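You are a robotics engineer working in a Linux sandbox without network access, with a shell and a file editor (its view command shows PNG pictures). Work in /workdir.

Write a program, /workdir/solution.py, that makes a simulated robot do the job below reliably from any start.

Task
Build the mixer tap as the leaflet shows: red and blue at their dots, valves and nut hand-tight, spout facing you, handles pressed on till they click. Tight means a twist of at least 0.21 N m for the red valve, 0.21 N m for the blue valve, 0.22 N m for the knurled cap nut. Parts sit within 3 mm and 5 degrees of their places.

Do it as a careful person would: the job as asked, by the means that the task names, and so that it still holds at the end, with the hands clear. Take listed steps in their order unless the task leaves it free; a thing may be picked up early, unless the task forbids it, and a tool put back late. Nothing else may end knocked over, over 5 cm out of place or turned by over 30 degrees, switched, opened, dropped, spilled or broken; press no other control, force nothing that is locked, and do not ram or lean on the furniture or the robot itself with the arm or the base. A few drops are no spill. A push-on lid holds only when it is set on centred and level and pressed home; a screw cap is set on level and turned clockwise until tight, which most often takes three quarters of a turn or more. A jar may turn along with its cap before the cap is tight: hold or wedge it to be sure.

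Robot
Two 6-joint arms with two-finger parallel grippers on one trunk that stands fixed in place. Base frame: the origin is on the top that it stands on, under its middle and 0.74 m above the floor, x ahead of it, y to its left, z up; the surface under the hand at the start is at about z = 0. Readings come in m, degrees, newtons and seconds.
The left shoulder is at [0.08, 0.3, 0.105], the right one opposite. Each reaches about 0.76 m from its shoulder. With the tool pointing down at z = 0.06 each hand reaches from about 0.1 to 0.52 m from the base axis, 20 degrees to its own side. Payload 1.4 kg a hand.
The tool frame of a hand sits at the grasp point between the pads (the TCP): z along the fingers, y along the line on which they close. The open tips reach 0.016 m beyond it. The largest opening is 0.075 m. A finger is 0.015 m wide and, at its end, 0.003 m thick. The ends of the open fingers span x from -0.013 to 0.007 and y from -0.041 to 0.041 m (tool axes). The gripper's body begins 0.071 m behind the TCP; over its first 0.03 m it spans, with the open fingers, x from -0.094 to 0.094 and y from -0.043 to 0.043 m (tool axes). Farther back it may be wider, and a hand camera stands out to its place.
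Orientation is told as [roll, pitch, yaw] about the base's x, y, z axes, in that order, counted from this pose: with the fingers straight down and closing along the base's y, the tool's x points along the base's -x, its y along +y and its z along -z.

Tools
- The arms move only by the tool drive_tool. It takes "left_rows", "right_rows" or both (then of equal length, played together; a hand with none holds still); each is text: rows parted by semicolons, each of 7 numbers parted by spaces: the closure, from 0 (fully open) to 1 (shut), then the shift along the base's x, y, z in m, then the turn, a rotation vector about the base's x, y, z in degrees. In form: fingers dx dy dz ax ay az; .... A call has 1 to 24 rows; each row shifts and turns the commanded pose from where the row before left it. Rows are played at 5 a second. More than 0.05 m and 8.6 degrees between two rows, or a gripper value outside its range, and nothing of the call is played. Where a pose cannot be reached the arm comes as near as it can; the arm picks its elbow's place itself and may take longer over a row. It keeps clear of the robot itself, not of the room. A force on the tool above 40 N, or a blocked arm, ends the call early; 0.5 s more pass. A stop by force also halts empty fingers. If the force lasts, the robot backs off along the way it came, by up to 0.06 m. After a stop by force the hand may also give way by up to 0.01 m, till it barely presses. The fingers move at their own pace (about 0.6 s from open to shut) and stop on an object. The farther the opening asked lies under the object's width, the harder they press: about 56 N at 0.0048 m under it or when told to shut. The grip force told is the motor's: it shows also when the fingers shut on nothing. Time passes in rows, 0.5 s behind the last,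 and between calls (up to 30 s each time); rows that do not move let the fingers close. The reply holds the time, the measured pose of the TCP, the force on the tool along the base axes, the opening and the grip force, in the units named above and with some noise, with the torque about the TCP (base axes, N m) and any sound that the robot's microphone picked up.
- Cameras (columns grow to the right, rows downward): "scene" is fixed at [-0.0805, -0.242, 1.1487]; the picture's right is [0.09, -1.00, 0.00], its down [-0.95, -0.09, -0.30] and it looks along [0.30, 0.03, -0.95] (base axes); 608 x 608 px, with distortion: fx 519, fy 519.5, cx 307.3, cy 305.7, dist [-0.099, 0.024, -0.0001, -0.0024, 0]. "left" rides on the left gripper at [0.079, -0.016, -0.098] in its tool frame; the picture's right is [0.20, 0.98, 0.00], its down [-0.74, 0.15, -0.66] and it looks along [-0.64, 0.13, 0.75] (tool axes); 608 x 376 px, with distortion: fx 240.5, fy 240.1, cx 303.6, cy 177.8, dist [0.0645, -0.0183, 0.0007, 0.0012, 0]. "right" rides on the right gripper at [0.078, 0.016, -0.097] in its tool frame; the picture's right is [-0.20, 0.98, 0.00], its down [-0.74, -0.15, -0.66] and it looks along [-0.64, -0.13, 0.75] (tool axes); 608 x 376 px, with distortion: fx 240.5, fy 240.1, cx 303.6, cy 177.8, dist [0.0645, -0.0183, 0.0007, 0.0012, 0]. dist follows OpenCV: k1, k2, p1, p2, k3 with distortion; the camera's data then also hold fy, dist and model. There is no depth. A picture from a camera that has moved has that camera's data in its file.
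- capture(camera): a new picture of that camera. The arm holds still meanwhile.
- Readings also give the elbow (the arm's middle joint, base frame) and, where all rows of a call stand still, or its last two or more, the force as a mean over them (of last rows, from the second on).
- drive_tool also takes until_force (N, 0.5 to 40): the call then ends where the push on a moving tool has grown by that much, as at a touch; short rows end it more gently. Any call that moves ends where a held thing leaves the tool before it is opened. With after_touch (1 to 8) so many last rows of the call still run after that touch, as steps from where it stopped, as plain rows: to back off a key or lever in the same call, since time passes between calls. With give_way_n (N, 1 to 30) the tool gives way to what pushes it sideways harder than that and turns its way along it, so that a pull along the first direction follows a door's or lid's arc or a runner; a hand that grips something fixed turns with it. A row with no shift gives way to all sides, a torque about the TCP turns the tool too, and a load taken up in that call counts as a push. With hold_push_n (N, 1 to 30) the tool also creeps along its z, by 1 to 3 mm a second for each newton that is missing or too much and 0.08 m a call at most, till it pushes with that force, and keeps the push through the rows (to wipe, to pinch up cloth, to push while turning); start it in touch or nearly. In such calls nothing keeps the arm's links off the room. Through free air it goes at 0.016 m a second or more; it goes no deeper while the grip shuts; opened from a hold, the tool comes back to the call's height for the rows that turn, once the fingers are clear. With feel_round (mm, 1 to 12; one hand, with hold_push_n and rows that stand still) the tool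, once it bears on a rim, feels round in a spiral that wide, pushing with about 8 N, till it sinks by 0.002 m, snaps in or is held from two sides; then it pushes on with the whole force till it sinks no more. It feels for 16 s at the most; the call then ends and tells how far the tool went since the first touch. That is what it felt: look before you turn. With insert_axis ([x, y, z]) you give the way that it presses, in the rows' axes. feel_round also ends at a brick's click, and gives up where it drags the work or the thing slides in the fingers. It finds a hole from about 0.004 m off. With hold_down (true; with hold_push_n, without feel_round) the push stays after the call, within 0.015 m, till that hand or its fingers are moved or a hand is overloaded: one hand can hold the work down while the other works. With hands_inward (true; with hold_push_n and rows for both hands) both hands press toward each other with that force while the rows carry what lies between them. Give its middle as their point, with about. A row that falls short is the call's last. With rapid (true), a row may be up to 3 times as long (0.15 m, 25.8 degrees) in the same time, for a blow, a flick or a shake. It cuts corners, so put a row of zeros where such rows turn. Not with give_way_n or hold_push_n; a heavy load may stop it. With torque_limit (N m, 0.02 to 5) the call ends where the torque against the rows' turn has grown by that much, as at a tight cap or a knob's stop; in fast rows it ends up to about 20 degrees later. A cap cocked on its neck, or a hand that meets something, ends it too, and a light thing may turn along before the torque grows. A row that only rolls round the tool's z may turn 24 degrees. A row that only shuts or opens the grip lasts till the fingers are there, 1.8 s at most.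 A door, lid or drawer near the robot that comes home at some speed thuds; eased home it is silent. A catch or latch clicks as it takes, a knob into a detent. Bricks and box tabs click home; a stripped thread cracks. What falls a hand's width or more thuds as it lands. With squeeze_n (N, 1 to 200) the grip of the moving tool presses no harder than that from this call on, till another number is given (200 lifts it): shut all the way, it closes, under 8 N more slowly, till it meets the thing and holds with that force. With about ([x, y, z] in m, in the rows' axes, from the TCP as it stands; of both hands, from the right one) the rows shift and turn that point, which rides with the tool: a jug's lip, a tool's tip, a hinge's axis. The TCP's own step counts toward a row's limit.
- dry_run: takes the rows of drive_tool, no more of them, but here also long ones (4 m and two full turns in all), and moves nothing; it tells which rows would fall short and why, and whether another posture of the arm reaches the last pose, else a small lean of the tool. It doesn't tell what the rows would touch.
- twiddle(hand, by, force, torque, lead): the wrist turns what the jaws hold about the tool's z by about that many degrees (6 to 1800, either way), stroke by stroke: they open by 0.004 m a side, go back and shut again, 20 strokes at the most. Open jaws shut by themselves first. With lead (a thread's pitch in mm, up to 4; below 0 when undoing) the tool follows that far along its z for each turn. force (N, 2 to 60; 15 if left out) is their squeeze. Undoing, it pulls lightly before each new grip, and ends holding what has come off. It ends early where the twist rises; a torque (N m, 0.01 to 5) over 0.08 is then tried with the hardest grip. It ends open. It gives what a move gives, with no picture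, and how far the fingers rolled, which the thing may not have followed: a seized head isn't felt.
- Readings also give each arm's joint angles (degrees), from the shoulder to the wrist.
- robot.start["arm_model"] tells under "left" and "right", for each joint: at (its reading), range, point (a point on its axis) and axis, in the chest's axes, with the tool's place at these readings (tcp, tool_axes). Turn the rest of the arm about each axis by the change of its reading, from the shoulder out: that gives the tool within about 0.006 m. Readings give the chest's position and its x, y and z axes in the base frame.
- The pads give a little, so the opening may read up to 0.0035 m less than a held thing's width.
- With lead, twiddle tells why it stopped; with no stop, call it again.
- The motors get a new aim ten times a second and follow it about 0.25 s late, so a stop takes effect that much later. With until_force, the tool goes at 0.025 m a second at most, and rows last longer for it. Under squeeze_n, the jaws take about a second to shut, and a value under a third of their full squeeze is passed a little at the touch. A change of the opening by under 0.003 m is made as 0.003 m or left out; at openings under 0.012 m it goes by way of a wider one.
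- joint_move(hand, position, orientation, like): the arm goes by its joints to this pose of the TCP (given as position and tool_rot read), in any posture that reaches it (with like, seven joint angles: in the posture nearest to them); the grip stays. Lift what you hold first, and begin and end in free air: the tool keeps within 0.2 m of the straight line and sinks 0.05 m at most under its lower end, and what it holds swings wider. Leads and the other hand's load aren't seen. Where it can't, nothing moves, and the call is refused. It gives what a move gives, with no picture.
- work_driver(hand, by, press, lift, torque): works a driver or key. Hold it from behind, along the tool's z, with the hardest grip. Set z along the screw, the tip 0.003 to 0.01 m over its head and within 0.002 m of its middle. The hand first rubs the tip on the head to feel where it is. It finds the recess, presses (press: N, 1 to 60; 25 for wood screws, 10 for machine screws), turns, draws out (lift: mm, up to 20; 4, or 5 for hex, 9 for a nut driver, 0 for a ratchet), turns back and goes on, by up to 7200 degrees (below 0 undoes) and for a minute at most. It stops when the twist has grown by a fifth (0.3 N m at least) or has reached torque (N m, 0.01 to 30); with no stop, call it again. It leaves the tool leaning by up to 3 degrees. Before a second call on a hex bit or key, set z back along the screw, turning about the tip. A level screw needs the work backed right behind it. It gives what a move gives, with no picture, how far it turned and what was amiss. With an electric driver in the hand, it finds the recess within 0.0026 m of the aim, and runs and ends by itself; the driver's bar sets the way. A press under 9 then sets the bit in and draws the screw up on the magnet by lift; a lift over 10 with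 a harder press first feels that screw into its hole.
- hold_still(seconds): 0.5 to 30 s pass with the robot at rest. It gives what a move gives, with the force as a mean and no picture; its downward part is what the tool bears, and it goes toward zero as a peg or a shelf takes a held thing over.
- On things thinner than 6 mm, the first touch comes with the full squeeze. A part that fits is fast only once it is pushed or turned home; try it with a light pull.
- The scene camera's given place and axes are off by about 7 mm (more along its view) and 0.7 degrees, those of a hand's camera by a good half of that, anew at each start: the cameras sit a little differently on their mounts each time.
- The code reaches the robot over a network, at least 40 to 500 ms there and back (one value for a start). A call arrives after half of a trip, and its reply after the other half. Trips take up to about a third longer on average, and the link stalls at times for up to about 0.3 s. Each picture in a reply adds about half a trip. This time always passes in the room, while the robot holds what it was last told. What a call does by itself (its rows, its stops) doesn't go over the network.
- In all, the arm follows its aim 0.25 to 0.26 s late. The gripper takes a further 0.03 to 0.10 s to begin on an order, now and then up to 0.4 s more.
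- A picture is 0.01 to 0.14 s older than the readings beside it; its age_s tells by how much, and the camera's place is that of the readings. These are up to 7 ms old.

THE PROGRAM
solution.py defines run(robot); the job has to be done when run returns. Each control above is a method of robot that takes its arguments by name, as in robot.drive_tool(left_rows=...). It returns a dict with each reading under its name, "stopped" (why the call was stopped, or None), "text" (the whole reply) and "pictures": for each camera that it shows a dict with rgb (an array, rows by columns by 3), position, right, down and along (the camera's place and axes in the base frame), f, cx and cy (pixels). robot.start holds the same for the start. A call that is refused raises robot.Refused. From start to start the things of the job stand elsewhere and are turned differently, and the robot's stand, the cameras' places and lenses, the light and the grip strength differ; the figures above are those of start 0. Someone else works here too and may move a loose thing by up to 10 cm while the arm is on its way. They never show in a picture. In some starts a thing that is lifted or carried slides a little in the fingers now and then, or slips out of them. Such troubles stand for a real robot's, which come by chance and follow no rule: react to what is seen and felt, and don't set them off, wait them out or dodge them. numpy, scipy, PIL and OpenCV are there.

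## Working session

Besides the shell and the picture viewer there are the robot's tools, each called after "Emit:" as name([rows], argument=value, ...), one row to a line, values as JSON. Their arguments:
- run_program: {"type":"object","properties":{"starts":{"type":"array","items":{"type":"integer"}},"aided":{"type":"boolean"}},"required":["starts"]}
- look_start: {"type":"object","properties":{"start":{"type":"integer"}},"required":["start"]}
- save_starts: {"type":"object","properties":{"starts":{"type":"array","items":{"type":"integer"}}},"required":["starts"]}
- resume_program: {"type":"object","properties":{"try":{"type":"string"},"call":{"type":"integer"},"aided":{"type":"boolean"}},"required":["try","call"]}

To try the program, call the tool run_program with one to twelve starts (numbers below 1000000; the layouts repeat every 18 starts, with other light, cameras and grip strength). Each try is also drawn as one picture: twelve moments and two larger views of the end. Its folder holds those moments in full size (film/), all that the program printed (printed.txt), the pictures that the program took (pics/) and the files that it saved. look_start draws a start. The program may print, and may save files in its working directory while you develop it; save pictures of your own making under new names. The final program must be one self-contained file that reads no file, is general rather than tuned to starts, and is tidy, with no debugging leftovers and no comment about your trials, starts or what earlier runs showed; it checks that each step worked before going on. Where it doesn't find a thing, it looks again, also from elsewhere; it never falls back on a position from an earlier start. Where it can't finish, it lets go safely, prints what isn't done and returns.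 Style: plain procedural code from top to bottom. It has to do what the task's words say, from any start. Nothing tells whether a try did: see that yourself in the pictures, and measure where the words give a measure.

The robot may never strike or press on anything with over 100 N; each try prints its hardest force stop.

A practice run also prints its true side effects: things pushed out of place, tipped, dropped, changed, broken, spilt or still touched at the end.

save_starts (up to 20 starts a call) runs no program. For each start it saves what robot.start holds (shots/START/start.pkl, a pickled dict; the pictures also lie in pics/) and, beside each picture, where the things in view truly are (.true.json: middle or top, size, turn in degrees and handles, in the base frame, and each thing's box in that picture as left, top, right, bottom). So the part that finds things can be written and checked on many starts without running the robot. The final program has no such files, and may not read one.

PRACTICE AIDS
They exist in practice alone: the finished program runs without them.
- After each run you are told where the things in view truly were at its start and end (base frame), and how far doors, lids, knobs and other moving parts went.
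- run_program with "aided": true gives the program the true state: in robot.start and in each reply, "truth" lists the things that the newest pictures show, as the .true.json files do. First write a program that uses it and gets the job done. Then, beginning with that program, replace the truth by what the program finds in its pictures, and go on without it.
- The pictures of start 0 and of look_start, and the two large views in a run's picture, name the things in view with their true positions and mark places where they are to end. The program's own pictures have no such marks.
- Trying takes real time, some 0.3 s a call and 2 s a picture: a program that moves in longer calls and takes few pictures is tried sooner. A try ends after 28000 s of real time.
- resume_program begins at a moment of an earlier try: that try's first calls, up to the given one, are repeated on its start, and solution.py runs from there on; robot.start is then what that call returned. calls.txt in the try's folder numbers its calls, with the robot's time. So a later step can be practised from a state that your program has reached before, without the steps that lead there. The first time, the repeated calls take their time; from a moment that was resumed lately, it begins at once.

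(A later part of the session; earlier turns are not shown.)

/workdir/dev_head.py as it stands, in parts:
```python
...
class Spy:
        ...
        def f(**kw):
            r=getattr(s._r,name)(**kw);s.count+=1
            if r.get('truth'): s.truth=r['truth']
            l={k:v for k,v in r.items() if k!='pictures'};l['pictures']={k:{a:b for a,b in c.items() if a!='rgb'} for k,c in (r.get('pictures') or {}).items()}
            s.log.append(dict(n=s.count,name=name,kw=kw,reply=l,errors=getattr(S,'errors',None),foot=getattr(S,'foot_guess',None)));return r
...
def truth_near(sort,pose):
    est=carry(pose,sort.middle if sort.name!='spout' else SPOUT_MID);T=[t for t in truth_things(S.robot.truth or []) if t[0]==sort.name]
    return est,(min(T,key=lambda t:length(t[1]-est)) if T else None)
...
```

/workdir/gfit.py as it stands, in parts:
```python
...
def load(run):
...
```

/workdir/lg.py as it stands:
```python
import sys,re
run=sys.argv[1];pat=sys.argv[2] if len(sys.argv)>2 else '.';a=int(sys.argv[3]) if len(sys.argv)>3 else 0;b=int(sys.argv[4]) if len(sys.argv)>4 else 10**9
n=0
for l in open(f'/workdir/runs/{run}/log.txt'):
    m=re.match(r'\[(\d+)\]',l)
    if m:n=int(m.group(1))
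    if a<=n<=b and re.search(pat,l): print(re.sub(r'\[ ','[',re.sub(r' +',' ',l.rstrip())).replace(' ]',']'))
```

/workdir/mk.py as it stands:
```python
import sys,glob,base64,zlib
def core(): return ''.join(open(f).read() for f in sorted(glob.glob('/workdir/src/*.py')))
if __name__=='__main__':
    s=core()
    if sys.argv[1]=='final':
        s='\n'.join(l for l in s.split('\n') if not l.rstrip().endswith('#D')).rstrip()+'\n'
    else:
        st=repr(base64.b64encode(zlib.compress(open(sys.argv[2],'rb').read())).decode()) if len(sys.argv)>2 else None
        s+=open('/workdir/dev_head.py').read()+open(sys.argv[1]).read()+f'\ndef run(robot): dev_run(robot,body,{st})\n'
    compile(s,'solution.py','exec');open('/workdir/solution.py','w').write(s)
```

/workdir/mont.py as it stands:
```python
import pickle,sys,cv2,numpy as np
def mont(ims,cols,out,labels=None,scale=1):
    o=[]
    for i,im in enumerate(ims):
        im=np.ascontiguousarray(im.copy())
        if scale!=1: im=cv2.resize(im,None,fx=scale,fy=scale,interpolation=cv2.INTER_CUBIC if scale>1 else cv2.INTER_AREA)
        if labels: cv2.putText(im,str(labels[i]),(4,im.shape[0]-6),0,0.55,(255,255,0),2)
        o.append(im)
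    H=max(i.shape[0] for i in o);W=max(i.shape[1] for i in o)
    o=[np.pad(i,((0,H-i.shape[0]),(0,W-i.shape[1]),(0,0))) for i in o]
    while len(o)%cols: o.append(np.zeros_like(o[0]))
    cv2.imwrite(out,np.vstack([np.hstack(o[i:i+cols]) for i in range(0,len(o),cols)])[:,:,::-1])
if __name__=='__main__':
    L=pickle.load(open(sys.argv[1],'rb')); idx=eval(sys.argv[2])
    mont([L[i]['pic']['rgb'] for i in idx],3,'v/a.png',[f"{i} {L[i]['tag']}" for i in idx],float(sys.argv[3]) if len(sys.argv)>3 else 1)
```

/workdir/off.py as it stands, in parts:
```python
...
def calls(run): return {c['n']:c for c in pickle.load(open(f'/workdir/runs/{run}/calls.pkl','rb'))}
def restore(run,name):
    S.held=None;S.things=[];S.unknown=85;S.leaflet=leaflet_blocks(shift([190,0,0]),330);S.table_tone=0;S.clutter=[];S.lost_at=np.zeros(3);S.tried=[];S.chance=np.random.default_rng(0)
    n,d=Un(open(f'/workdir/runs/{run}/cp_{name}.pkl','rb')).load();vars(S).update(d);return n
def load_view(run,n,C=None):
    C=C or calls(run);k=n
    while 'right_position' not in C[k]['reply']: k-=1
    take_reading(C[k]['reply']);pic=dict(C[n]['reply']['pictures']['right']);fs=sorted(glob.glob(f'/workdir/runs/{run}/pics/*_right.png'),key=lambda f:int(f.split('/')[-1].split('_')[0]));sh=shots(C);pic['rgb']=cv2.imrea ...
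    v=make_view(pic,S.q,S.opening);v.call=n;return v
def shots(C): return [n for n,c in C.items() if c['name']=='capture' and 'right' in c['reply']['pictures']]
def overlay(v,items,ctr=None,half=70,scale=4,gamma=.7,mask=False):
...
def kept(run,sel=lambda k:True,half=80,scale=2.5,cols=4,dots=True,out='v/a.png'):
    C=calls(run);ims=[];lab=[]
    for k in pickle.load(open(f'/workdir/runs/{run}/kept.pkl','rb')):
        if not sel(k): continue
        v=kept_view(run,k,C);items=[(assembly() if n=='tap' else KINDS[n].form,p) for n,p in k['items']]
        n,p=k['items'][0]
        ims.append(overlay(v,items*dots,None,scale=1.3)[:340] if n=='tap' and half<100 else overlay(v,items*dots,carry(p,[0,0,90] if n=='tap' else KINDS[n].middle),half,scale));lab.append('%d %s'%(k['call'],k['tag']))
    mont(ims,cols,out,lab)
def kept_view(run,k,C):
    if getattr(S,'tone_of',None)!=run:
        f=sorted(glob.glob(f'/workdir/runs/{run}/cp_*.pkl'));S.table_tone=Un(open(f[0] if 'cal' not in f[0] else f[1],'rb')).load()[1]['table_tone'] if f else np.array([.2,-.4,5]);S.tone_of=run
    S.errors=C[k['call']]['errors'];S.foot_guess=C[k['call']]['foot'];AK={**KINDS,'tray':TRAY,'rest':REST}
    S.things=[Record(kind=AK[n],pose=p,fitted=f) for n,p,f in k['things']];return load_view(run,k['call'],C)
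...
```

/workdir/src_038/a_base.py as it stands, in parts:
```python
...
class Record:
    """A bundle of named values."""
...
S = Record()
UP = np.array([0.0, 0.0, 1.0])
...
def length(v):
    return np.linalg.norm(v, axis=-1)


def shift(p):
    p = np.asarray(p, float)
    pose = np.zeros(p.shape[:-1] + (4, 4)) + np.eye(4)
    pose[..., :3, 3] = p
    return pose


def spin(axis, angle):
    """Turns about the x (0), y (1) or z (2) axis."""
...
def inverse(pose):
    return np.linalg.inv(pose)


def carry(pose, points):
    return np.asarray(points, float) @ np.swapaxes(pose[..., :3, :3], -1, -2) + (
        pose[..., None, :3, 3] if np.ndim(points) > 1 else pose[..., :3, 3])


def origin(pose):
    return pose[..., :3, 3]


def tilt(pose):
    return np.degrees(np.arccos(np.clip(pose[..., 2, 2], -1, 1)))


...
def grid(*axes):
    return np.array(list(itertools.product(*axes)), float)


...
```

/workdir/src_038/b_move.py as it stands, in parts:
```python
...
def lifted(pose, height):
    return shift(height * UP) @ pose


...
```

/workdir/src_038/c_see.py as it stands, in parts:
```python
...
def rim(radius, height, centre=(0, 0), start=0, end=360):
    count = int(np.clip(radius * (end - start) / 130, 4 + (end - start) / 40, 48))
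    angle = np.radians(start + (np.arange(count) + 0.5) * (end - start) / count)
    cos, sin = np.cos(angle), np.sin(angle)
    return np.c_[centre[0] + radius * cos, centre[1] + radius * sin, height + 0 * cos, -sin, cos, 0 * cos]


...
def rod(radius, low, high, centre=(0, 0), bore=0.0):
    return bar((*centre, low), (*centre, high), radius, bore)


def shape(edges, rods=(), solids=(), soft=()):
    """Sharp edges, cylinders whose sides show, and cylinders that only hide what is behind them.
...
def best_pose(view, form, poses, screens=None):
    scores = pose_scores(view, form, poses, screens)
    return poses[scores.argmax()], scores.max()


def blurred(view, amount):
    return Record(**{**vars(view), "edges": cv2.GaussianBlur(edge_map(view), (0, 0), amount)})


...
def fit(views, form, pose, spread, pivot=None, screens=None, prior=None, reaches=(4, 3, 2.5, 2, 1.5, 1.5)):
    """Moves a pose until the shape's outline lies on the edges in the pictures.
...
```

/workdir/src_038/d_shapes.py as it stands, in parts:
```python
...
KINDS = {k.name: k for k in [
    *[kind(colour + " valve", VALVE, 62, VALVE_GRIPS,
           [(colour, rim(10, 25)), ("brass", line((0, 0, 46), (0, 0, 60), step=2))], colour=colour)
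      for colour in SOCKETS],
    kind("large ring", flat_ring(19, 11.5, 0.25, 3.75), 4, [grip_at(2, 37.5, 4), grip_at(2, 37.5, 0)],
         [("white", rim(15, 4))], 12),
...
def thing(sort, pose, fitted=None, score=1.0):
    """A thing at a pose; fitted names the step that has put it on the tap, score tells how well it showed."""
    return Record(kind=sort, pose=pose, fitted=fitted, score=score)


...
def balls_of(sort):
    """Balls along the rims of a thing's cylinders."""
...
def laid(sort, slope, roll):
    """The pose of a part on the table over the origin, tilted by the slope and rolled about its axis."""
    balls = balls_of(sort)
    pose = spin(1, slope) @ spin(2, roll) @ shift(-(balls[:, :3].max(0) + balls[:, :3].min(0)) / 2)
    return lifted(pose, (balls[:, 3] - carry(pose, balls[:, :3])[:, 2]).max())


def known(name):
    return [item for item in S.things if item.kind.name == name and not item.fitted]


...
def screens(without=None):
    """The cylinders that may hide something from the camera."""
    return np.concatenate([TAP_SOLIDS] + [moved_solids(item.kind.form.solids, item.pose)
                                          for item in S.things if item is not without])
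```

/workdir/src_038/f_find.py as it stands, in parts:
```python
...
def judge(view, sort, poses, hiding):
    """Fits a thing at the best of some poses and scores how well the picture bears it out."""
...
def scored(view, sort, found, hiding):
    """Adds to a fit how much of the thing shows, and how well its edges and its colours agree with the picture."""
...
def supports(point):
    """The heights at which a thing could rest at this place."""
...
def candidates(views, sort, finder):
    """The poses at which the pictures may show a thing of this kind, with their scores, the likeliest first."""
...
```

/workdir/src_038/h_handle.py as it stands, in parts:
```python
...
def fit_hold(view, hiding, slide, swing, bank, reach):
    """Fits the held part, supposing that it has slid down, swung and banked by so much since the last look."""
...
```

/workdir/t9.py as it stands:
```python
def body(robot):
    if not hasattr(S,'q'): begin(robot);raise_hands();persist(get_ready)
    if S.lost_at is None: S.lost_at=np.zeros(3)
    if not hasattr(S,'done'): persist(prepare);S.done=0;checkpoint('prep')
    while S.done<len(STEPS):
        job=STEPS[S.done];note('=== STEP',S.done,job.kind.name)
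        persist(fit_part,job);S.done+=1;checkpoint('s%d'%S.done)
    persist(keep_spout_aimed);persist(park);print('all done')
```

```bash
cd /workdir; for r in 030_start45 030_start46; do n=$(grep -m1 -o '^\[[0-9]*\] TROUBLE the nut slipped' runs/$r/log.txt | grep -o '[0-9]*'); python lg.py $r '.' $((n-16)) $((n+1)) | cut -c1-170; echo; done; cat runs/035_start101/printed.txt runs/035_start104/printed.txt; ls runs/035_start101 runs/035_start101/pics | head -20; grep -c . runs/035_start101/calls.txt; grep -v "drive_tool$\|capture$" runs/035_start101/calls.txt | grep -v dry_run | head
```

```text
[97] dry run right hand would fall short: row 14, 15 (row 14: the arm would meet the robot's body; short by 0.025 m and 0.0 degrees; no clear posture reaches the l
[98] dry run right hand would fall short: row 14, 15 (row 14: the arm would meet the robot's body; short by 0.021 m and 0.0 degrees; no clear posture reaches the l
[99] prepare shroud 5.0
[99] prepare nut inf
[101] take nut lean 0 cost 5.34 (10, 35, 5.5) 5.5 [56.44 2.7 126.39 50.66 90.68 -34.99]
[105] inspect nut 0.52 0.52 0.82 1.0 [-0.04 -0.06 0.01 0.48 0.15 -0.23]
[106] settle [-0.23 -0.83 -0.37] [-0.9, 0.3, 1.0]
[107] inspect nut 0.6 0.6 0.85 1.0 [-0.16 0.12 -0.2 0.71 0.27 -0.69]
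[108] settle [0.27 0.13 -0.6] [1.1, 0.7, 1.7]
[109] settle [-0.3 -0.09 0.33] [0.0, -0.1, 0.0]
[110] gripped 34.8 52.5 [0.41 -0.3 9.83]
[112] hold nut 0.62 0.79 0 [0.01 1.68 -0.01 -0.6 -0.31 -0.84] 34.8
[113] stopped stopped in row 6 (right hand): the held thing left the tool; the commanded pose is now the measured one []
[113] TROUBLE the nut slipped out of the fingers

[719] settle [-0.43 0.46 -0.76] [-0.5, -0.7, -1.6]
[720] pinched 36.3
[723] tap 0.63 404 [-0.41 -0.04 0.11 -0.15 1.04 1.17]
[723] fitted large ring 0.89 0.99 0.9 [0.02 -0.47 -1.12] tilt 1.73 yaw 0.25
[723] TRUE [0. 0. 117.] est-true [-0.04 -0.46 -0.83] tilt 2 yaw -90.0
[723] checkpoint s11
[723] === STEP 11 nut
[724] dry run right hand would fall short: row 15 (row 15: the arm would meet the robot's body; short by 0.007 m and 0.0 degrees; no clear posture reaches the last
[725] take nut lean 10 cost 4.06 (10, 35, 5.5) 5.5 [-45.37 -28.63 148.78 53.59 84.38 -47.65]
[728] inspect nut 0.6 0.6 0.84 1.0 [-0.07 0.11 -0. 1.34 -0.2 -0.18]
[729] settle [-0.29 -0.79 0.77] [0.3, 1.0, -0.2]
[730] inspect nut 0.67 0.67 0.86 1.0 [-0.02 0.01 0.02 0.16 0.01 0.56]
[731] settle [-0.09 0.12 -0.5] [-1.8, 0.5, 0.0]
[732] settle [1.03 0.08 0.15] [-0.9, -0.4, 0.5]
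[733] gripped 33.8 57.1 [1.54 -0.08 9.47]
[734] stopped stopped in row 5 (right hand): the held thing left the tool; the commanded pose is now the measured one []
[735] TROUBLE the nut slipped out of the fingers

Trouble: the nut slipped out of the fingers
Trouble: the nut slipped out of the fingers
The tap is built.
Trouble: the red valve is no longer where it was
Trouble: the small ring slipped out of the fingers
Trouble: the nut slipped out of the fingers
Trouble: the nut slipped out of the fingers
The tap is built.
runs/035_start101:
calls.txt
film
film.png
pics
printed.txt
solution.py

runs/035_start101/pics:
000_left.json
000_left.png
000_right.json
000_right.png
000_scene.json
000_scene.png
003_right.json
003_right.png
006_right.json
006_right.png
008_right.json
1040
```

```bash
cd /workdir; export OMP_NUM_THREADS=1 OPENBLAS_NUM_THREADS=1; python - <<'EOF'
import glob,pickle,re
exec(open('off.py').read())
for d in sorted(glob.glob('runs/0[2-4]*_start*')):
    try: K=pickle.load(open(d+'/kept.pkl','rb'))
    except Exception as e: continue
    s=[(k['call'],k['items'][0][0],round(float(tilt(k['items'][0][1])))) for k in K if k['tag']=='inspect' and k['items'][0][0] in KINDS and KINDS[k['items'][0][0]].falls and tilt(k['items'][0][1])>20]
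    if s: print(d,s)
EOF
cat dev_truth.py; cat t13.py
```

```text
runs/027_start19 [(130, 'spout', 89), (133, 'spout', 87), (1024, 'spout', 88), (1026, 'spout', 87)]
runs/030_start40 [(668, 'spout', 95), (670, 'spout', 95), (697, 'spout', 88), (699, 'spout', 89)]
runs/031_start57 [(457, 'shroud', 92), (459, 'shroud', 91), (481, 'shroud', 88), (484, 'shroud', 88)]
runs/031_start61 [(690, 'shroud', 89), (693, 'shroud', 89), (714, 'shroud', 88), (716, 'shroud', 89), (1189, 'spout', 94), (1191, 'spout', 94), (1211, 'spout', 96), (1214, 'spout', 94), (1262, 'spout', 90), (1303, 'spout', 88), (1305, 'spout', 88), (1336, 'spout', 91), (1338, 'spout', 92)]
runs/031_start62 [(1090, 'spout', 92), (1092, 'spout', 92), (1117, 'spout', 88), (1120, 'spout', 89)]
runs/031_start63 [(1039, 'spout', 89), (1041, 'spout', 90), (1057, 'spout', 90), (1060, 'spout', 89)]
runs/032_start54 [(809, 'shroud', 95), (811, 'shroud', 95), (867, 'shroud', 93), (870, 'shroud', 94), (895, 'shroud', 90), (897, 'shroud', 93)]
runs/032_start56 [(582, 'shroud', 94), (584, 'shroud', 95), (1379, 'blue handle', 63), (1381, 'blue handle', 64), (1430, 'blue handle', 179), (1432, 'blue handle', 179), (1567, 'blue handle', 158), (1569, 'blue handle', 159), (1586, 'blue handle', 158), (1588, 'blue handle', 159)]
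runs/032_start57 [(521, 'shroud', 94), (523, 'shroud', 95)]
runs/032_start58 [(638, 'shroud', 179), (640, 'shroud', 179), (697, 'shroud', 93), (699, 'shroud', 94)]
runs/032_start59 [(777, 'shroud', 93), (780, 'shroud', 93), (808, 'shroud', 89), (847, 'shroud', 94), (850, 'shroud', 93), (865, 'shroud', 93), (868, 'shroud', 93), (888, 'shroud', 94)]
runs/032_start60 [(671, 'shroud', 83), (674, 'shroud', 82), (688, 'shroud', 81), (690, 'shroud', 81), (738, 'shroud', 91), (740, 'shroud', 93), (974, 'spout', 91), (977, 'spout', 92), (1051, 'spout', 91), (1053, 'spout', 92), (1081, 'spout', 90), (1083, 'spout', 91)]
runs/032_start63 [(786, 'shroud', 92), (788, 'shroud', 92), (808, 'shroud', 90), (810, 'shroud', 90), (849, 'shroud', 114), (1130, 'spout', 90), (1132, 'spout', 91), (1159, 'spout', 92), (1161, 'spout', 93), (1702, 'red handle', 178), (1704, 'red handle', 177)]
runs/036_start216 [(98, 'nut', 177), (100, 'nut', 179), (190, 'nut', 93), (193, 'nut', 92), (225, 'nut', 93), (228, 'nut', 93), (364, 'nut', 104), (420, 'nut', 71), (423, 'nut', 71), (1162, 'nut', 73), (1165, 'nut', 71), (1282, 'nut', 72), (1284, 'nut', 69), (1477, 'nut', 85), (1479, 'nut', 86), (1676, 'nut', 85), (1679, 'nut', 84), (1693, 'nut', 85)]
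runs/036_start217 [(613, 'spout', 87), (615, 'spout', 88), (643, 'spout', 86), (646, 'spout', 86)]
runs/038_start231 [(648, 'spout', 89), (651, 'spout', 88), (673, 'spout', 88), (675, 'spout', 87), (696, 'spout', 87), (698, 'spout', 87), (729, 'spout', 90), (731, 'spout', 90)]
runs/040_start232 [(867, 'nut', 95), (869, 'nut', 93), (890, 'nut', 88), (892, 'nut', 86), (978, 'nut', 89), (980, 'nut', 88), (1002, 'nut', 91), (1004, 'nut', 92), (1077, 'nut', 38), (1079, 'nut', 35), (1189, 'nut', 150), (1191, 'nut', 148), (1201, 'nut', 150), (1203, 'nut', 150)]
NAMES={'black sealing washer':'washer','valve shroud':'shroud','small white ring':'small ring','large white ring':'large ring','swivel spout':'spout','red valve':'red valve','blue valve':'blue valve','red-capped handle':'red handle','blue-capped handle':'blue handle','knurled cap nut':'nut'}
def tap_in_base():
    f=origin(ARM_FOOT)-origin(arm_foot(S.errors));return np.array([348 if f[0]>323 else 298,round(f[1]/50)*50,0])
def truth_things(truth):
    out=[];tap=tap_in_base()
    for t in truth:
        if t['name'] in NAMES: out.append((NAMES[t['name']],np.array(t['centre'])*1e3-tap,t['yaw'],t['tilt'],np.array(t['foot_top_z'])*1e3))
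    return out
exec(open('/workdir/t9.py').read().split('def body')[0])
_travel=travel
P_DROP=0.42
def travel(goal):
    if S.held and S.to_drop:
        S.to_drop=False
        path=route(S.q,goal,moving_balls(),obstacles()+[HEADROOM]);k=int(S.rng.integers(1,min(8,len(path))))
        rows=row_texts(path[:k],1) if k>1 else []
        rows+=row_texts(np.r_[path,path[-1:],path[-1:]][k-1:k+2],1-min(S.opening+14,75)/75)
        name=S.held.kind.name
        drive(rows);note('DROPPED',name,'row',k,'of',len(path),'at',origin(tool()));play([S.q]*4);set_opening(0);check_hold()
    return _travel(goal)
def persist(action,*arguments):
    S.tried=[]
    for tries in range(5):
        try:
            if tries: free_hand()
            return action(*arguments)
        except (Failed,ValueError) as problem:
            note("TROUBLE",problem,traceback.format_exc() if isinstance(problem,ValueError) else "")
    raise Failed("it went wrong too often")
def body(robot):
    S.to_drop=False;S.rng=np.random.default_rng(int(robot.start['pictures']['scene']['rgb'].astype(int).sum()))
    if not hasattr(S,'q'): begin(robot);raise_hands();persist(get_ready)
    if not hasattr(S,'done'): persist(prepare);S.done=0;checkpoint('prep')
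    lost=[]
    while S.done<len(STEPS) and len(lost)<2:
        job=STEPS[S.done];note('=== STEP',S.done,job.kind.name);S.to_drop=S.rng.random()<P_DROP
        try: persist(fit_part,job)
        except Failed:
            note('UNRECOVERED',job.kind.name,[t for t in truth_things(S.robot.truth or []) if t[0]==job.kind.name]);lost.append(job.kind.name);print('lost',job.kind.name)
            if job.kind.name.endswith(('valve','spout')): break
            free_hand()
            if not fitted_by(job):
                if not missing(job.kind): S.things.remove(min(known(job.kind.name),key=lambda i:length(origin(i.pose)-S.lost_at)))
                S.things.append(thing(job.kind,shift([0,0,-300]),job))
        S.done+=1;checkpoint('s%d'%S.done)
    persist(park);print('end',lost)
```

```bash
cd /workdir; export OMP_NUM_THREADS=1 OPENBLAS_NUM_THREADS=1; cat > x5.py <<'EOF'
exec(open('off.py').read())
import time
if len(sys.argv)>3:
    KINDS['nut'].form=shape([rim(15.8, 18.9), rim(17.5, 0), rim(5.5, 0), rim(17.5,14.7)], [rod(17.5, 0, 14.7)], [rod(15.8, 14, 18.9), rod(6, 18, 22)])
def fallen_fits(view, sort, place, hiding, falls):
    finds, soft = [], blurred(view, 1.5)
    for slope, roll in falls:
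        fallen = lifted(laid(sort, slope, roll), max(supports(place)+[0]))
        reaches = abs(carry(fallen, balls_of(sort)[:, :3])[:, :2]).max(0) + 6
        offsets = shift(grid(*[np.arange(-reach, reach, 3) for reach in reaches], [0]))
        tries = [best_pose(soft, sort.form, shift(place * [1, 1, 0]) @ spin(2, yaw) @ offsets @ fallen, hiding)
                 for yaw in np.arange(0, 360 if 0< slope < 150 else 90, 7.5)]
        poses = [pose for pose, _ in sorted(tries, key=lambda t: -t[1])[:3]]
        if not sort.symmetry and slope==90:
            poses.append(poses[0] @ shift(sort.height * UP) @ spin(1, 180))
        finds += [judge(view, sort, [pose], hiding) for pose in poses]
    return finds
ims=[];lab=[]
for run in sys.argv[1].split(','):
    restore(run if run[:3]!='040' else '038_start232','det');S.tone_of=run;C=calls(run)
    for k in pickle.load(open(f'runs/{run}/kept.pkl','rb')):
        name,P=k['items'][0]
        if k['tag']!='inspect' or sys.argv[2] not in name or tilt(P)<20: continue
        v=kept_view(run,k,C);sort=KINDS[name]
        S.things=[i for i in S.things if not(i.kind is sort and length(origin(i.pose)-origin(P))<30)]
        hiding=screens();cur=scored(v,sort,Record(pose=P),hiding);t0=time.time()
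        F=sorted(fallen_fits(v,sort,carry(P,sort.middle),hiding,list(sort.falls)+[(0,0)]),key=lambda f:-f.evidence)
        S.robot=Record(truth=k['truth']);est,t=truth_near(sort,P)
        def ang(a,b): return np.degrees(np.arccos(np.clip(a[:3,2]@b[:3,2],-1,1)))
        sec=next((f for f in F if ang(f.pose,F[0].pose)>40),F[0])
        print(run,k['call'],'true',t and t[3],'| cur tilt %.0f e %.2f ev %.1f sh %.2f'%(tilt(P),cur.edges,cur.evidence,cur.share),'| best tilt %.0f ang %.0f e %.2f ev %.1f'%(tilt(F[0].pose),ang(P,F[0].pose),F[0].edges,F[0].evidence),'| 2nd ang %.0f e %.2f ev %.1f'%(ang(sec.pose,F[0].pose),sec.edges,sec.evidence),'%.1fs'%(time.time()-t0))
        ims.append(overlay(v,[(sort.form,F[0].pose,None)],carry(P,sort.middle),55,2));lab.append(str(k['call']))
mont(ims,8,'v/a.png',lab)
EOF
python x5.py 040_start232,036_start216 nut; echo;  python x5.py 040_start232,036_start216 nut rim
```

```text
040_start232 867 true 180 | cur tilt 95 e 0.42 ev 1.7 sh 0.40 | best tilt 92 ang 10 e 0.64 ev 2.8 | 2nd ang 95 e 0.64 ev 2.7 0.2s
040_start232 869 true 180 | cur tilt 93 e 0.69 ev 1.7 sh 0.17 | best tilt 90 ang 176 e 0.81 ev 1.8 | 2nd ang 85 e 0.00 ev 0.0 0.2s
040_start232 890 true 180 | cur tilt 88 e 0.24 ev 1.2 sh 1.00 | best tilt 172 ang 100 e 0.76 ev 8.6 | 2nd ang 172 e 0.57 ev 4.6 0.3s
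040_start232 892 true 180 | cur tilt 86 e 0.29 ev 2.0 sh 1.00 | best tilt 172 ang 97 e 0.69 ev 9.0 | 2nd ang 172 e 0.62 ev 6.2 0.3s
040_start232 978 true 88 | cur tilt 89 e 0.59 ev 6.8 sh 1.00 | best tilt 88 ang 177 e 0.63 ev 7.3 | 2nd ang 178 e 0.61 ev 7.2 0.3s
040_start232 980 true 88 | cur tilt 88 e 0.56 ev 7.3 sh 1.00 | best tilt 89 ang 176 e 0.67 ev 9.3 | 2nd ang 176 e 0.56 ev 7.4 0.3s
040_start232 1002 true 88 | cur tilt 91 e 0.33 ev 1.9 sh 1.00 | best tilt 88 ang 179 e 0.57 ev 5.1 | 2nd ang 80 e 0.49 ev 4.7 0.2s
040_start232 1004 true 88 | cur tilt 92 e 0.40 ev 3.7 sh 1.00 | best tilt 88 ang 178 e 0.62 ev 6.2 | 2nd ang 85 e 0.55 ev 5.9 0.3s
040_start232 1077 true 0 | cur tilt 38 e 0.46 ev 1.8 sh 0.86 | best tilt 0 ang 38 e 0.42 ev 3.8 | 2nd ang 171 e 0.36 ev 3.6 0.3s
040_start232 1079 true 0 | cur tilt 35 e 0.25 ev 1.2 sh 0.71 | best tilt 92 ang 58 e 0.30 ev 1.8 | 2nd ang 92 e 0.28 ev 1.8 0.3s
040_start232 1189 true 89 | cur tilt 150 e 0.57 ev 1.4 sh 0.20 | best tilt 90 ang 120 e 0.00 ev 0.0 | 2nd ang 180 e 0.00 ev 0.0 0.2s
040_start232 1191 true 89 | cur tilt 148 e 0.48 ev 1.2 sh 0.29 | best tilt 90 ang 122 e 0.91 ev 2.0 | 2nd ang 179 e 0.56 ev 1.5 0.2s
040_start232 1201 true 88 | cur tilt 150 e 0.45 ev 0.7 sh 0.21 | best tilt 0 ang 150 e 0.49 ev 2.1 | 2nd ang 90 e 0.76 ev 1.6 0.2s
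040_start232 1203 true 88 | cur tilt 150 e -0.13 ev -0.8 sh 0.12 | best tilt 90 ang 120 e 0.85 ev 1.9 | 2nd ang 83 e 0.78 ev 1.7 0.2s
036_start216 98 true 0 | cur tilt 177 e 0.25 ev 2.7 sh 1.00 | best tilt 174 ang 4 e 0.41 ev 7.4 | 2nd ang 174 e 0.35 ev 4.2 0.3s
036_start216 100 true 0 | cur tilt 179 e 0.15 ev -0.3 sh 1.00 | best tilt 174 ang 5 e 0.39 ev 6.0 | 2nd ang 174 e 0.49 ev 5.8 0.3s
036_start216 190 true 0 | cur tilt 93 e 0.20 ev 0.7 sh 1.00 | best tilt 170 ang 80 e 0.35 ev 2.9 | 2nd ang 95 e 0.30 ev 2.4 0.3s
036_start216 193 true 0 | cur tilt 92 e 0.24 ev 1.6 sh 1.00 | best tilt 94 ang 97 e 0.44 ev 2.2 | 2nd ang 180 e 0.51 ev 1.7 0.3s
036_start216 225 true 0 | cur tilt 93 e 0.17 ev -0.2 sh 1.00 | best tilt 94 ang 95 e 0.40 ev 1.9 | 2nd ang 86 e 0.27 ev 1.8 0.3s
036_start216 228 true 0 | cur tilt 93 e 0.25 ev 1.6 sh 1.00 | best tilt 173 ang 81 e 0.25 ev 1.8 | 2nd ang 89 e 0.33 ev 1.7 0.3s
036_start216 364 true 0 | cur tilt 104 e 0.08 ev -1.0 sh 1.00 | best tilt 0 ang 104 e 0.35 ev 3.1 | 2nd ang 86 e 0.29 ev 2.8 0.3s
036_start216 420 true 0 | cur tilt 71 e 0.26 ev 0.5 sh 1.00 | best tilt 92 ang 130 e 0.15 ev 0.2 | 2nd ang 177 e 0.18 ev 0.2 0.3s
036_start216 423 true 0 | cur tilt 71 e 0.13 ev -0.0 sh 1.00 | best tilt 0 ang 71 e 0.12 ev -0.1 | 2nd ang 91 e 0.13 ev -0.3 0.3s
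036_start216 1162 true 0 | cur tilt 73 e 0.60 ev 2.4 sh 1.00 | best tilt 0 ang 73 e 0.27 ev 0.9 | 2nd ang 172 e 0.15 ev 0.5 0.3s
036_start216 1165 true 0 | cur tilt 71 e 0.39 ev 1.1 sh 1.00 | best tilt 0 ang 71 e 0.28 ev 1.1 | 2nd ang 90 e 0.22 ev 1.1 0.3s
036_start216 1282 true 0 | cur tilt 72 e 0.30 ev 0.8 sh 1.00 | best tilt 0 ang 72 e 0.24 ev 0.7 | 2nd ang 88 e 0.13 ev 0.1 0.3s
036_start216 1284 true 0 | cur tilt 69 e 0.14 ev -0.2 sh 1.00 | best tilt 90 ang 159 e 0.13 ev -0.3 | 2nd ang 97 e 0.12 ev -0.4 0.3s
036_start216 1477 true 0 | cur tilt 85 e 0.25 ev 1.8 sh 1.00 | best tilt 175 ang 94 e 0.25 ev 2.1 | 2nd ang 95 e 0.27 ev 1.9 0.3s
036_start216 1479 true 0 | cur tilt 86 e 0.16 ev 0.5 sh 1.00 | best tilt 88 ang 96 e 0.27 ev 1.7 | 2nd ang 178 e 0.25 ev 1.6 0.3s
036_start216 1676 true 0 | cur tilt 85 e 0.25 ev 1.6 sh 0.96 | best tilt 88 ang 5 e 0.26 ev 1.7 | 2nd ang 88 e 0.21 ev 1.3 0.3s
036_start216 1679 true 0 | cur tilt 84 e 0.21 ev 1.4 sh 1.00 | best tilt 91 ang 105 e 0.37 ev 2.8 | 2nd ang 180 e 0.43 ev 2.5 0.3s
036_start216 1693 true 0 | cur tilt 85 e 0.11 ev 0.4 sh 1.00 | best tilt 90 ang 81 e 0.23 ev 1.4 | 2nd ang 67 e 0.25 ev 1.0 0.3s

040_start232 867 true 180 | cur tilt 95 e 0.42 ev 1.7 sh 0.28 | best tilt 172 ang 93 e 0.64 ev 2.7 | 2nd ang 172 e 0.61 ev 2.2 0.3s
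040_start232 869 true 180 | cur tilt 93 e 0.69 ev 1.7 sh 0.12 | best tilt 0 ang 93 e 0.75 ev 1.9 | 2nd ang 92 e 0.51 ev 1.0 0.2s
040_start232 890 true 180 | cur tilt 88 e 0.16 ev -0.0 sh 1.00 | best tilt 173 ang 99 e 0.68 ev 8.4 | 2nd ang 173 e 0.59 ev 5.0 0.3s
040_start232 892 true 180 | cur tilt 86 e 0.22 ev 0.8 sh 1.00 | best tilt 173 ang 97 e 0.62 ev 8.8 | 2nd ang 173 e 0.64 ev 6.3 0.3s
040_start232 978 true 88 | cur tilt 89 e 0.36 ev 4.0 sh 1.00 | best tilt 88 ang 177 e 0.64 ev 7.1 | 2nd ang 98 e 0.39 ev 4.8 0.3s
040_start232 980 true 88 | cur tilt 88 e 0.37 ev 4.9 sh 1.00 | best tilt 89 ang 176 e 0.68 ev 9.4 | 2nd ang 176 e 0.38 ev 4.8 0.3s
040_start232 1002 true 88 | cur tilt 91 e 0.21 ev 0.5 sh 1.00 | best tilt 89 ang 179 e 0.46 ev 4.5 | 2nd ang 81 e 0.46 ev 4.4 0.3s
040_start232 1004 true 88 | cur tilt 92 e 0.29 ev 2.1 sh 1.00 | best tilt 173 ang 94 e 0.52 ev 5.9 | 2nd ang 86 e 0.51 ev 5.9 0.3s
040_start232 1077 true 0 | cur tilt 38 e 0.34 ev 1.5 sh 0.90 | best tilt 0 ang 38 e 0.43 ev 3.6 | 2nd ang 92 e 0.34 ev 3.4 0.3s
040_start232 1079 true 0 | cur tilt 35 e 0.19 ev 1.2 sh 0.80 | best tilt 0 ang 35 e 0.35 ev 2.6 | 2nd ang 90 e 0.32 ev 1.8 0.3s
040_start232 1189 true 89 | cur tilt 150 e 0.57 ev 1.4 sh 0.16 | best tilt 92 ang 118 e 0.48 ev 0.9 | 2nd ang 174 e 0.37 ev 0.7 0.2s
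040_start232 1191 true 89 | cur tilt 148 e 0.48 ev 1.2 sh 0.23 | best tilt 172 ang 38 e 0.68 ev 1.4 | 2nd ang 172 e 0.71 ev 1.3 0.2s
040_start232 1201 true 88 | cur tilt 150 e 0.45 ev 0.7 sh 0.17 | best tilt 0 ang 150 e 0.49 ev 1.9 | 2nd ang 91 e 0.63 ev 1.4 0.2s
040_start232 1203 true 88 | cur tilt 150 e -0.13 ev -0.8 sh 0.10 | best tilt 172 ang 37 e 0.78 ev 1.7 | 2nd ang 97 e 0.63 ev 1.5 0.2s
036_start216 98 true 0 | cur tilt 177 e 0.24 ev 2.6 sh 1.00 | best tilt 174 ang 7 e 0.38 ev 7.9 | 2nd ang 173 e 0.38 ev 6.0 0.3s
036_start216 100 true 0 | cur tilt 179 e 0.19 ev 1.0 sh 1.00 | best tilt 0 ang 179 e 0.44 ev 6.4 | 2nd ang 173 e 0.35 ev 5.9 0.3s
036_start216 190 true 0 | cur tilt 93 e 0.20 ev 0.6 sh 1.00 | best tilt 170 ang 80 e 0.33 ev 2.6 | 2nd ang 95 e 0.25 ev 2.1 0.3s
036_start216 193 true 0 | cur tilt 92 e 0.22 ev 1.4 sh 1.00 | best tilt 92 ang 97 e 0.38 ev 1.9 | 2nd ang 93 e 0.29 ev 1.7 0.3s
036_start216 225 true 0 | cur tilt 93 e 0.15 ev -0.2 sh 1.00 | best tilt 89 ang 177 e 0.25 ev 1.7 | 2nd ang 100 e 0.28 ev 1.4 0.3s
036_start216 228 true 0 | cur tilt 93 e 0.23 ev 1.8 sh 1.00 | best tilt 89 ang 177 e 0.26 ev 1.7 | 2nd ang 101 e 0.29 ev 1.6 0.3s
036_start216 364 true 0 | cur tilt 104 e 0.06 ev -1.2 sh 1.00 | best tilt 0 ang 104 e 0.35 ev 3.4 | 2nd ang 91 e 0.22 ev 2.4 0.3s
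036_start216 420 true 0 | cur tilt 71 e 0.21 ev 0.4 sh 1.00 | best tilt 87 ang 130 e 0.25 ev 1.9 | 2nd ang 177 e 0.16 ev 0.7 0.3s
036_start216 423 true 0 | cur tilt 71 e 0.10 ev -0.6 sh 1.00 | best tilt 0 ang 71 e 0.10 ev -0.2 | 2nd ang 89 e 0.12 ev -0.5 0.3s
036_start216 1162 true 0 | cur tilt 73 e 0.48 ev 2.3 sh 1.00 | best tilt 0 ang 73 e 0.25 ev 1.0 | 2nd ang 89 e 0.15 ev 0.5 0.4s
036_start216 1165 true 0 | cur tilt 71 e 0.32 ev 1.2 sh 1.00 | best tilt 91 ang 20 e 0.21 ev 1.1 | 2nd ang 91 e 0.25 ev 1.0 0.3s
036_start216 1282 true 0 | cur tilt 72 e 0.23 ev 0.6 sh 1.00 | best tilt 0 ang 72 e 0.23 ev 0.7 | 2nd ang 90 e 0.12 ev 0.1 0.3s
036_start216 1284 true 0 | cur tilt 69 e 0.10 ev -0.6 sh 1.00 | best tilt 172 ang 106 e 0.17 ev -0.2 | 2nd ang 94 e 0.13 ev -0.7 0.3s
036_start216 1477 true 0 | cur tilt 85 e 0.18 ev 1.2 sh 1.00 | best tilt 175 ang 94 e 0.25 ev 2.2 | 2nd ang 87 e 0.21 ev 0.9 0.3s
036_start216 1479 true 0 | cur tilt 86 e 0.11 ev 0.1 sh 1.00 | best tilt 89 ang 23 e 0.19 ev 0.9 | 2nd ang 173 e 0.21 ev 0.6 0.3s
036_start216 1676 true 0 | cur tilt 85 e 0.18 ev 1.0 sh 0.97 | best tilt 0 ang 85 e 0.23 ev 1.3 | 2nd ang 171 e 0.21 ev 1.1 0.3s
036_start216 1679 true 0 | cur tilt 84 e 0.15 ev 0.8 sh 1.00 | best tilt 90 ang 76 e 0.35 ev 1.8 | 2nd ang 179 e 0.25 ev 1.5 0.3s
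036_start216 1693 true 0 | cur tilt 85 e 0.08 ev -0.7 sh 1.00 | best tilt 91 ang 82 e 0.17 ev 0.7 | 2nd ang 175 e 0.18 ev -0.1 0.3s
```

View /workdir/v/a.png

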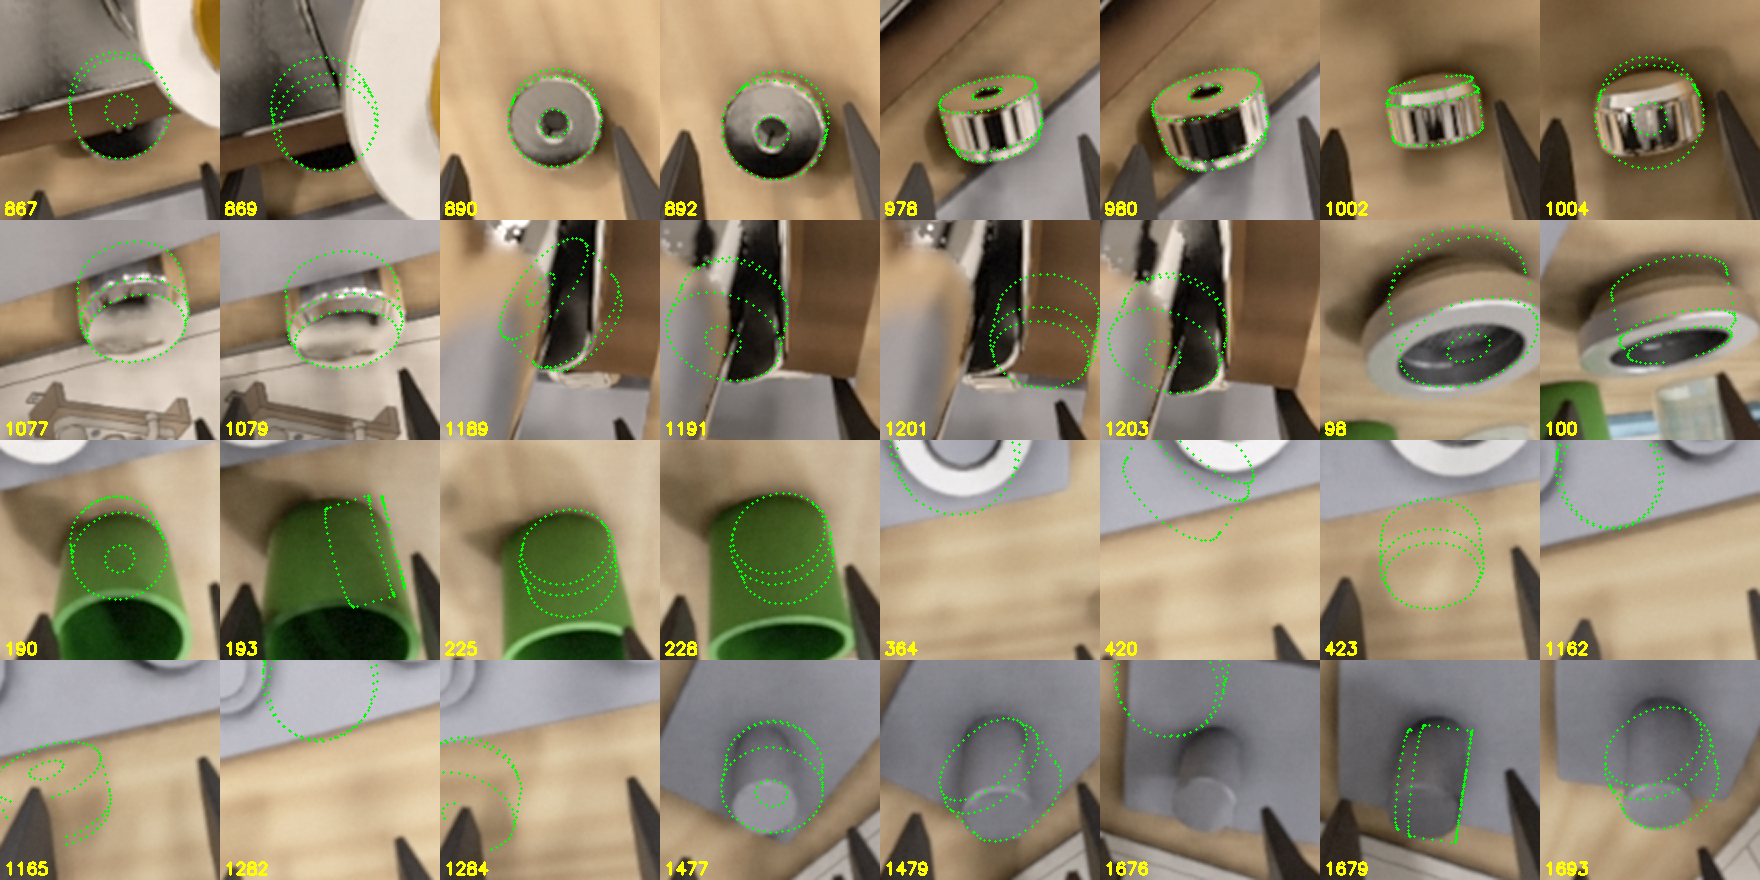

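```bash
cd /workdir; export OMP_NUM_THREADS=1 OPENBLAS_NUM_THREADS=1; cat > x6.py <<'EOF'
exec(open('off.py').read())
sort=KINDS['nut']
def F(z,r=17.5): return shape([rim(15.8, 18.9), rim(17.5, 0), rim(5.5, 0), rim(r,z)], [rod(17.5, 0, z)], [rod(15.8, 14, 18.9), rod(6, 18, 22)])
forms={'old':sort.form,'14.7':F(14.7),'15.5':F(15.5),'14':F(14),'14.7 r17':F(14.7,17.25)}
R={k:[] for k in forms};I={k:[] for k in forms}
for d in sorted(glob.glob('runs/03[68]_start*')):
    run=d[5:]
    if run=='036_start216': continue
    restore(run,'det');S.tone_of=run;C=calls(run);K=pickle.load(open(f'runs/{run}/kept.pkl','rb'))
    taps={k['call']:k['items'][0][1] for k in K if k['tag']=='tap'}
    for k in K:
        name,P=k['items'][0]
        if name!='nut' or k['tag'] not in('hold','inspect'): continue
        v=kept_view(run,k,C);S.robot=Record(truth=k['truth'])
        for key,form in forms.items():
            sort.form=form
            if k['tag']=='inspect':
                f=scored(v,sort,fit([v],form,P,[.3,.3,8,2,2,1.2],None,None,None,(3,2,1.5,1.5)),None);I[key].append(f.score)
            elif k['call'] in taps:
                S.hold=inverse(v.tool)@P;S.grip=sort.grips[0];S.held=thing(sort,P);tap=taps[k['call']]
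                for _ in range(2): f=fit_hold(v,None,0,0,0,1.5);S.hold=inverse(v.tool)@f.pose
                est,t=truth_near(sort,inverse(tap)@f.pose)
                if t and t[3]<8: R[key].append([*(est-t[1]),f.edges,tilt(inverse(tap)@f.pose)])
for key in forms:
    r=np.array(R[key]);print(key,len(r),'mean',r.mean(0),'sd',r.std(0),'max z',abs(r[:,2]).max(),'edges pct',np.percentile(r[:,3],[0,10,50]),'inspect',np.percentile(I[key],[0,10,50]))
EOF
python x6.py
```

```text
old 77 mean [0.85 0.17 0.12 0.61 1.14] sd [0.71 0.71 1.   0.06 0.8 ] max z 3.843103754419076 edges pct [0.49 0.53 0.61] inspect [0.29 0.54 0.63]
14.7 77 mean [0.93 0.17 0.13 0.57 1.25] sd [0.74 0.68 0.97 0.06 0.79] max z 3.8827976970924283 edges pct [0.42 0.5  0.57] inspect [0.28 0.45 0.55]
15.5 77 mean [0.86 0.14 0.15 0.59 1.09] sd [0.65 0.7  1.02 0.06 0.73] max z 4.148507129022505 edges pct [0.45 0.5  0.59] inspect [0.27 0.46 0.57]
14 77 mean [0.96 0.15 0.13 0.54 1.26] sd [0.77 0.67 0.92 0.06 0.8 ] max z 3.461033732843532 edges pct [0.4  0.46 0.55] inspect [0.25 0.44 0.53]
14.7 r17 77 mean [0.85 0.15 0.17 0.57 1.19] sd [0.68 0.68 0.97 0.06 0.79] max z 3.850532695244084 edges pct [0.44 0.49 0.57] inspect [0.27 0.47 0.58]
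```

```bash
cd /workdir; export OMP_NUM_THREADS=1 OPENBLAS_NUM_THREADS=1; cat d2.py; cat > x7.py <<'EOF'
exec(open('off.py').read())
sort=KINDS['nut']
def F(z,r=17.5): return shape([rim(15.8, 18.9), rim(17.5, 0), rim(5.5, 0), rim(r,z)], [rod(17.5, 0, z)], [rod(15.8, 14, 18.9), rod(6, 18, 22)])
forms={'old':sort.form,'new':F(15.3,17.3)}
for run in sys.argv[1:]:
    n=restore(run,'det');C=calls(run);things=S.things;err=S.errors
    views=[load_view(run,k,C) for k in shots(C) if k<=n]
    nut=known('nut');S.things=[i for i in things if i.kind is not sort];out=run
    for key,form in forms.items():
        sort.form=form
        c=candidates(views,sort,standing_finds)
        out+=' | %s '%key+' '.join('%.2f%s'%(s,'*' if nut and length(origin(p)-origin(nut[0].pose))<8 else '') for p,s in c[:3])
    print(out,flush=True)
EOF
(python x7.py $(cd runs; ls -d 038_start*) > /tmp/a.txt &  python x7.py $(cd runs; ls -d 036_start*) > /tmp/b.txt; wait); cat /tmp/a.txt /tmp/b.txt
```

```text
exec(open('off.py').read());exec(open('dev_truth.py').read())
if len(sys.argv)<3: LOG=io.StringIO()
run=sys.argv[1]
restore(run,'cal');n0=Un(open(f'runs/{run}/cp_cal.pkl','rb')).load()[0];C=calls(run);vs=[load_view(run,n,C) for n in shots(C) if n<=n0 or run<'020']
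T={}
for c in C.values():
    for t in c['reply'].get('truth') or []:
        if c['n']<=n0 or run<'020': T[(t['name'],tuple(t['centre']))]=t
TT=truth_things(T.values());t0=time.time()
take_stock(vs,1);o=[]
for sort in KINDS.values():
    o+=['MISSING '+sort.name]*missing(sort)
    for i in known(sort.name):
        p=carry(i.pose,sort.middle if sort.name!='spout' else [54.5,0,37]);d=min([length((t[1]-p)) for t in TT if t[0]==sort.name]+[999])
        if d>5: o.append('%s off %.0f %s'%(sort.name,d,p.round()))
S.unknown=0;S.robot=Record(count=max(C))
if run<'020': os.chdir('runs/'+run);checkpoint('det')
print(run,'%.0fs'%(time.time()-t0),o)
038_start226 | old 0.50* 0.28 0.21 | new 0.47* 0.28 0.22*
038_start227 | old 0.53* 0.26 0.24 | new 0.49* 0.26 0.21
038_start229 | old 0.50* 0.27* 0.27 | new 0.49* 0.32 0.19
038_start230 | old 0.62* 0.40* 0.19 | new 0.59* 0.19 0.18
038_start231 | old 0.44* 0.32 0.22 | new 0.42* 0.35 0.20
038_start232 | old 0.56* 0.21 0.21 | new 0.50* 0.29* 0.23
038_start233 | old 0.51* 0.23 0.22 | new 0.45* 0.22 0.20
038_start234 | old 0.42* 0.26* 0.18 | new 0.41* 0.29* 0.20
038_start236 | old 0.53* 0.29 0.23 | new 0.49* 0.32 0.23
038_start238 | old 0.53* 0.29 0.27 | new 0.47* 0.24 0.19
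038_start240 | old 0.59* 0.29* 0.27 | new 0.55* 0.28 0.25
038_start242 | old 0.52* 0.19 0.16 | new 0.47* 0.21 0.20
036_start200 | old 0.56* 0.37* 0.26 | new 0.51* 0.33* 0.28
036_start201 | old 0.58* 0.22 0.21 | new 0.55* 0.25 0.19
036_start202 | old 0.53* 0.38* 0.20 | new 0.49* 0.30* 0.25
036_start203 | old 0.45* 0.32 0.24 | new 0.46* 0.33 0.23
036_start204 | old 0.47* 0.24 0.21 | new 0.42* 0.27 0.25
036_start205 | old 0.62* 0.23 0.20 | new 0.58* 0.22 0.22
036_start206 | old 0.57* 0.31* 0.22 | new 0.54* 0.30* 0.21
036_start207 | old 0.53* 0.26 0.25 | new 0.50* 0.27 0.23
036_start210 | old 0.60* 0.24 0.18 | new 0.57* 0.22 0.20
036_start213 | old 0.51* 0.30 0.19 | new 0.46* 0.26 0.22
036_start216 | old 0.47 0.27 0.22 | new 0.46 0.28 0.24
036_start217 | old 0.52* 0.31 0.30 | new 0.50* 0.33 0.31
```

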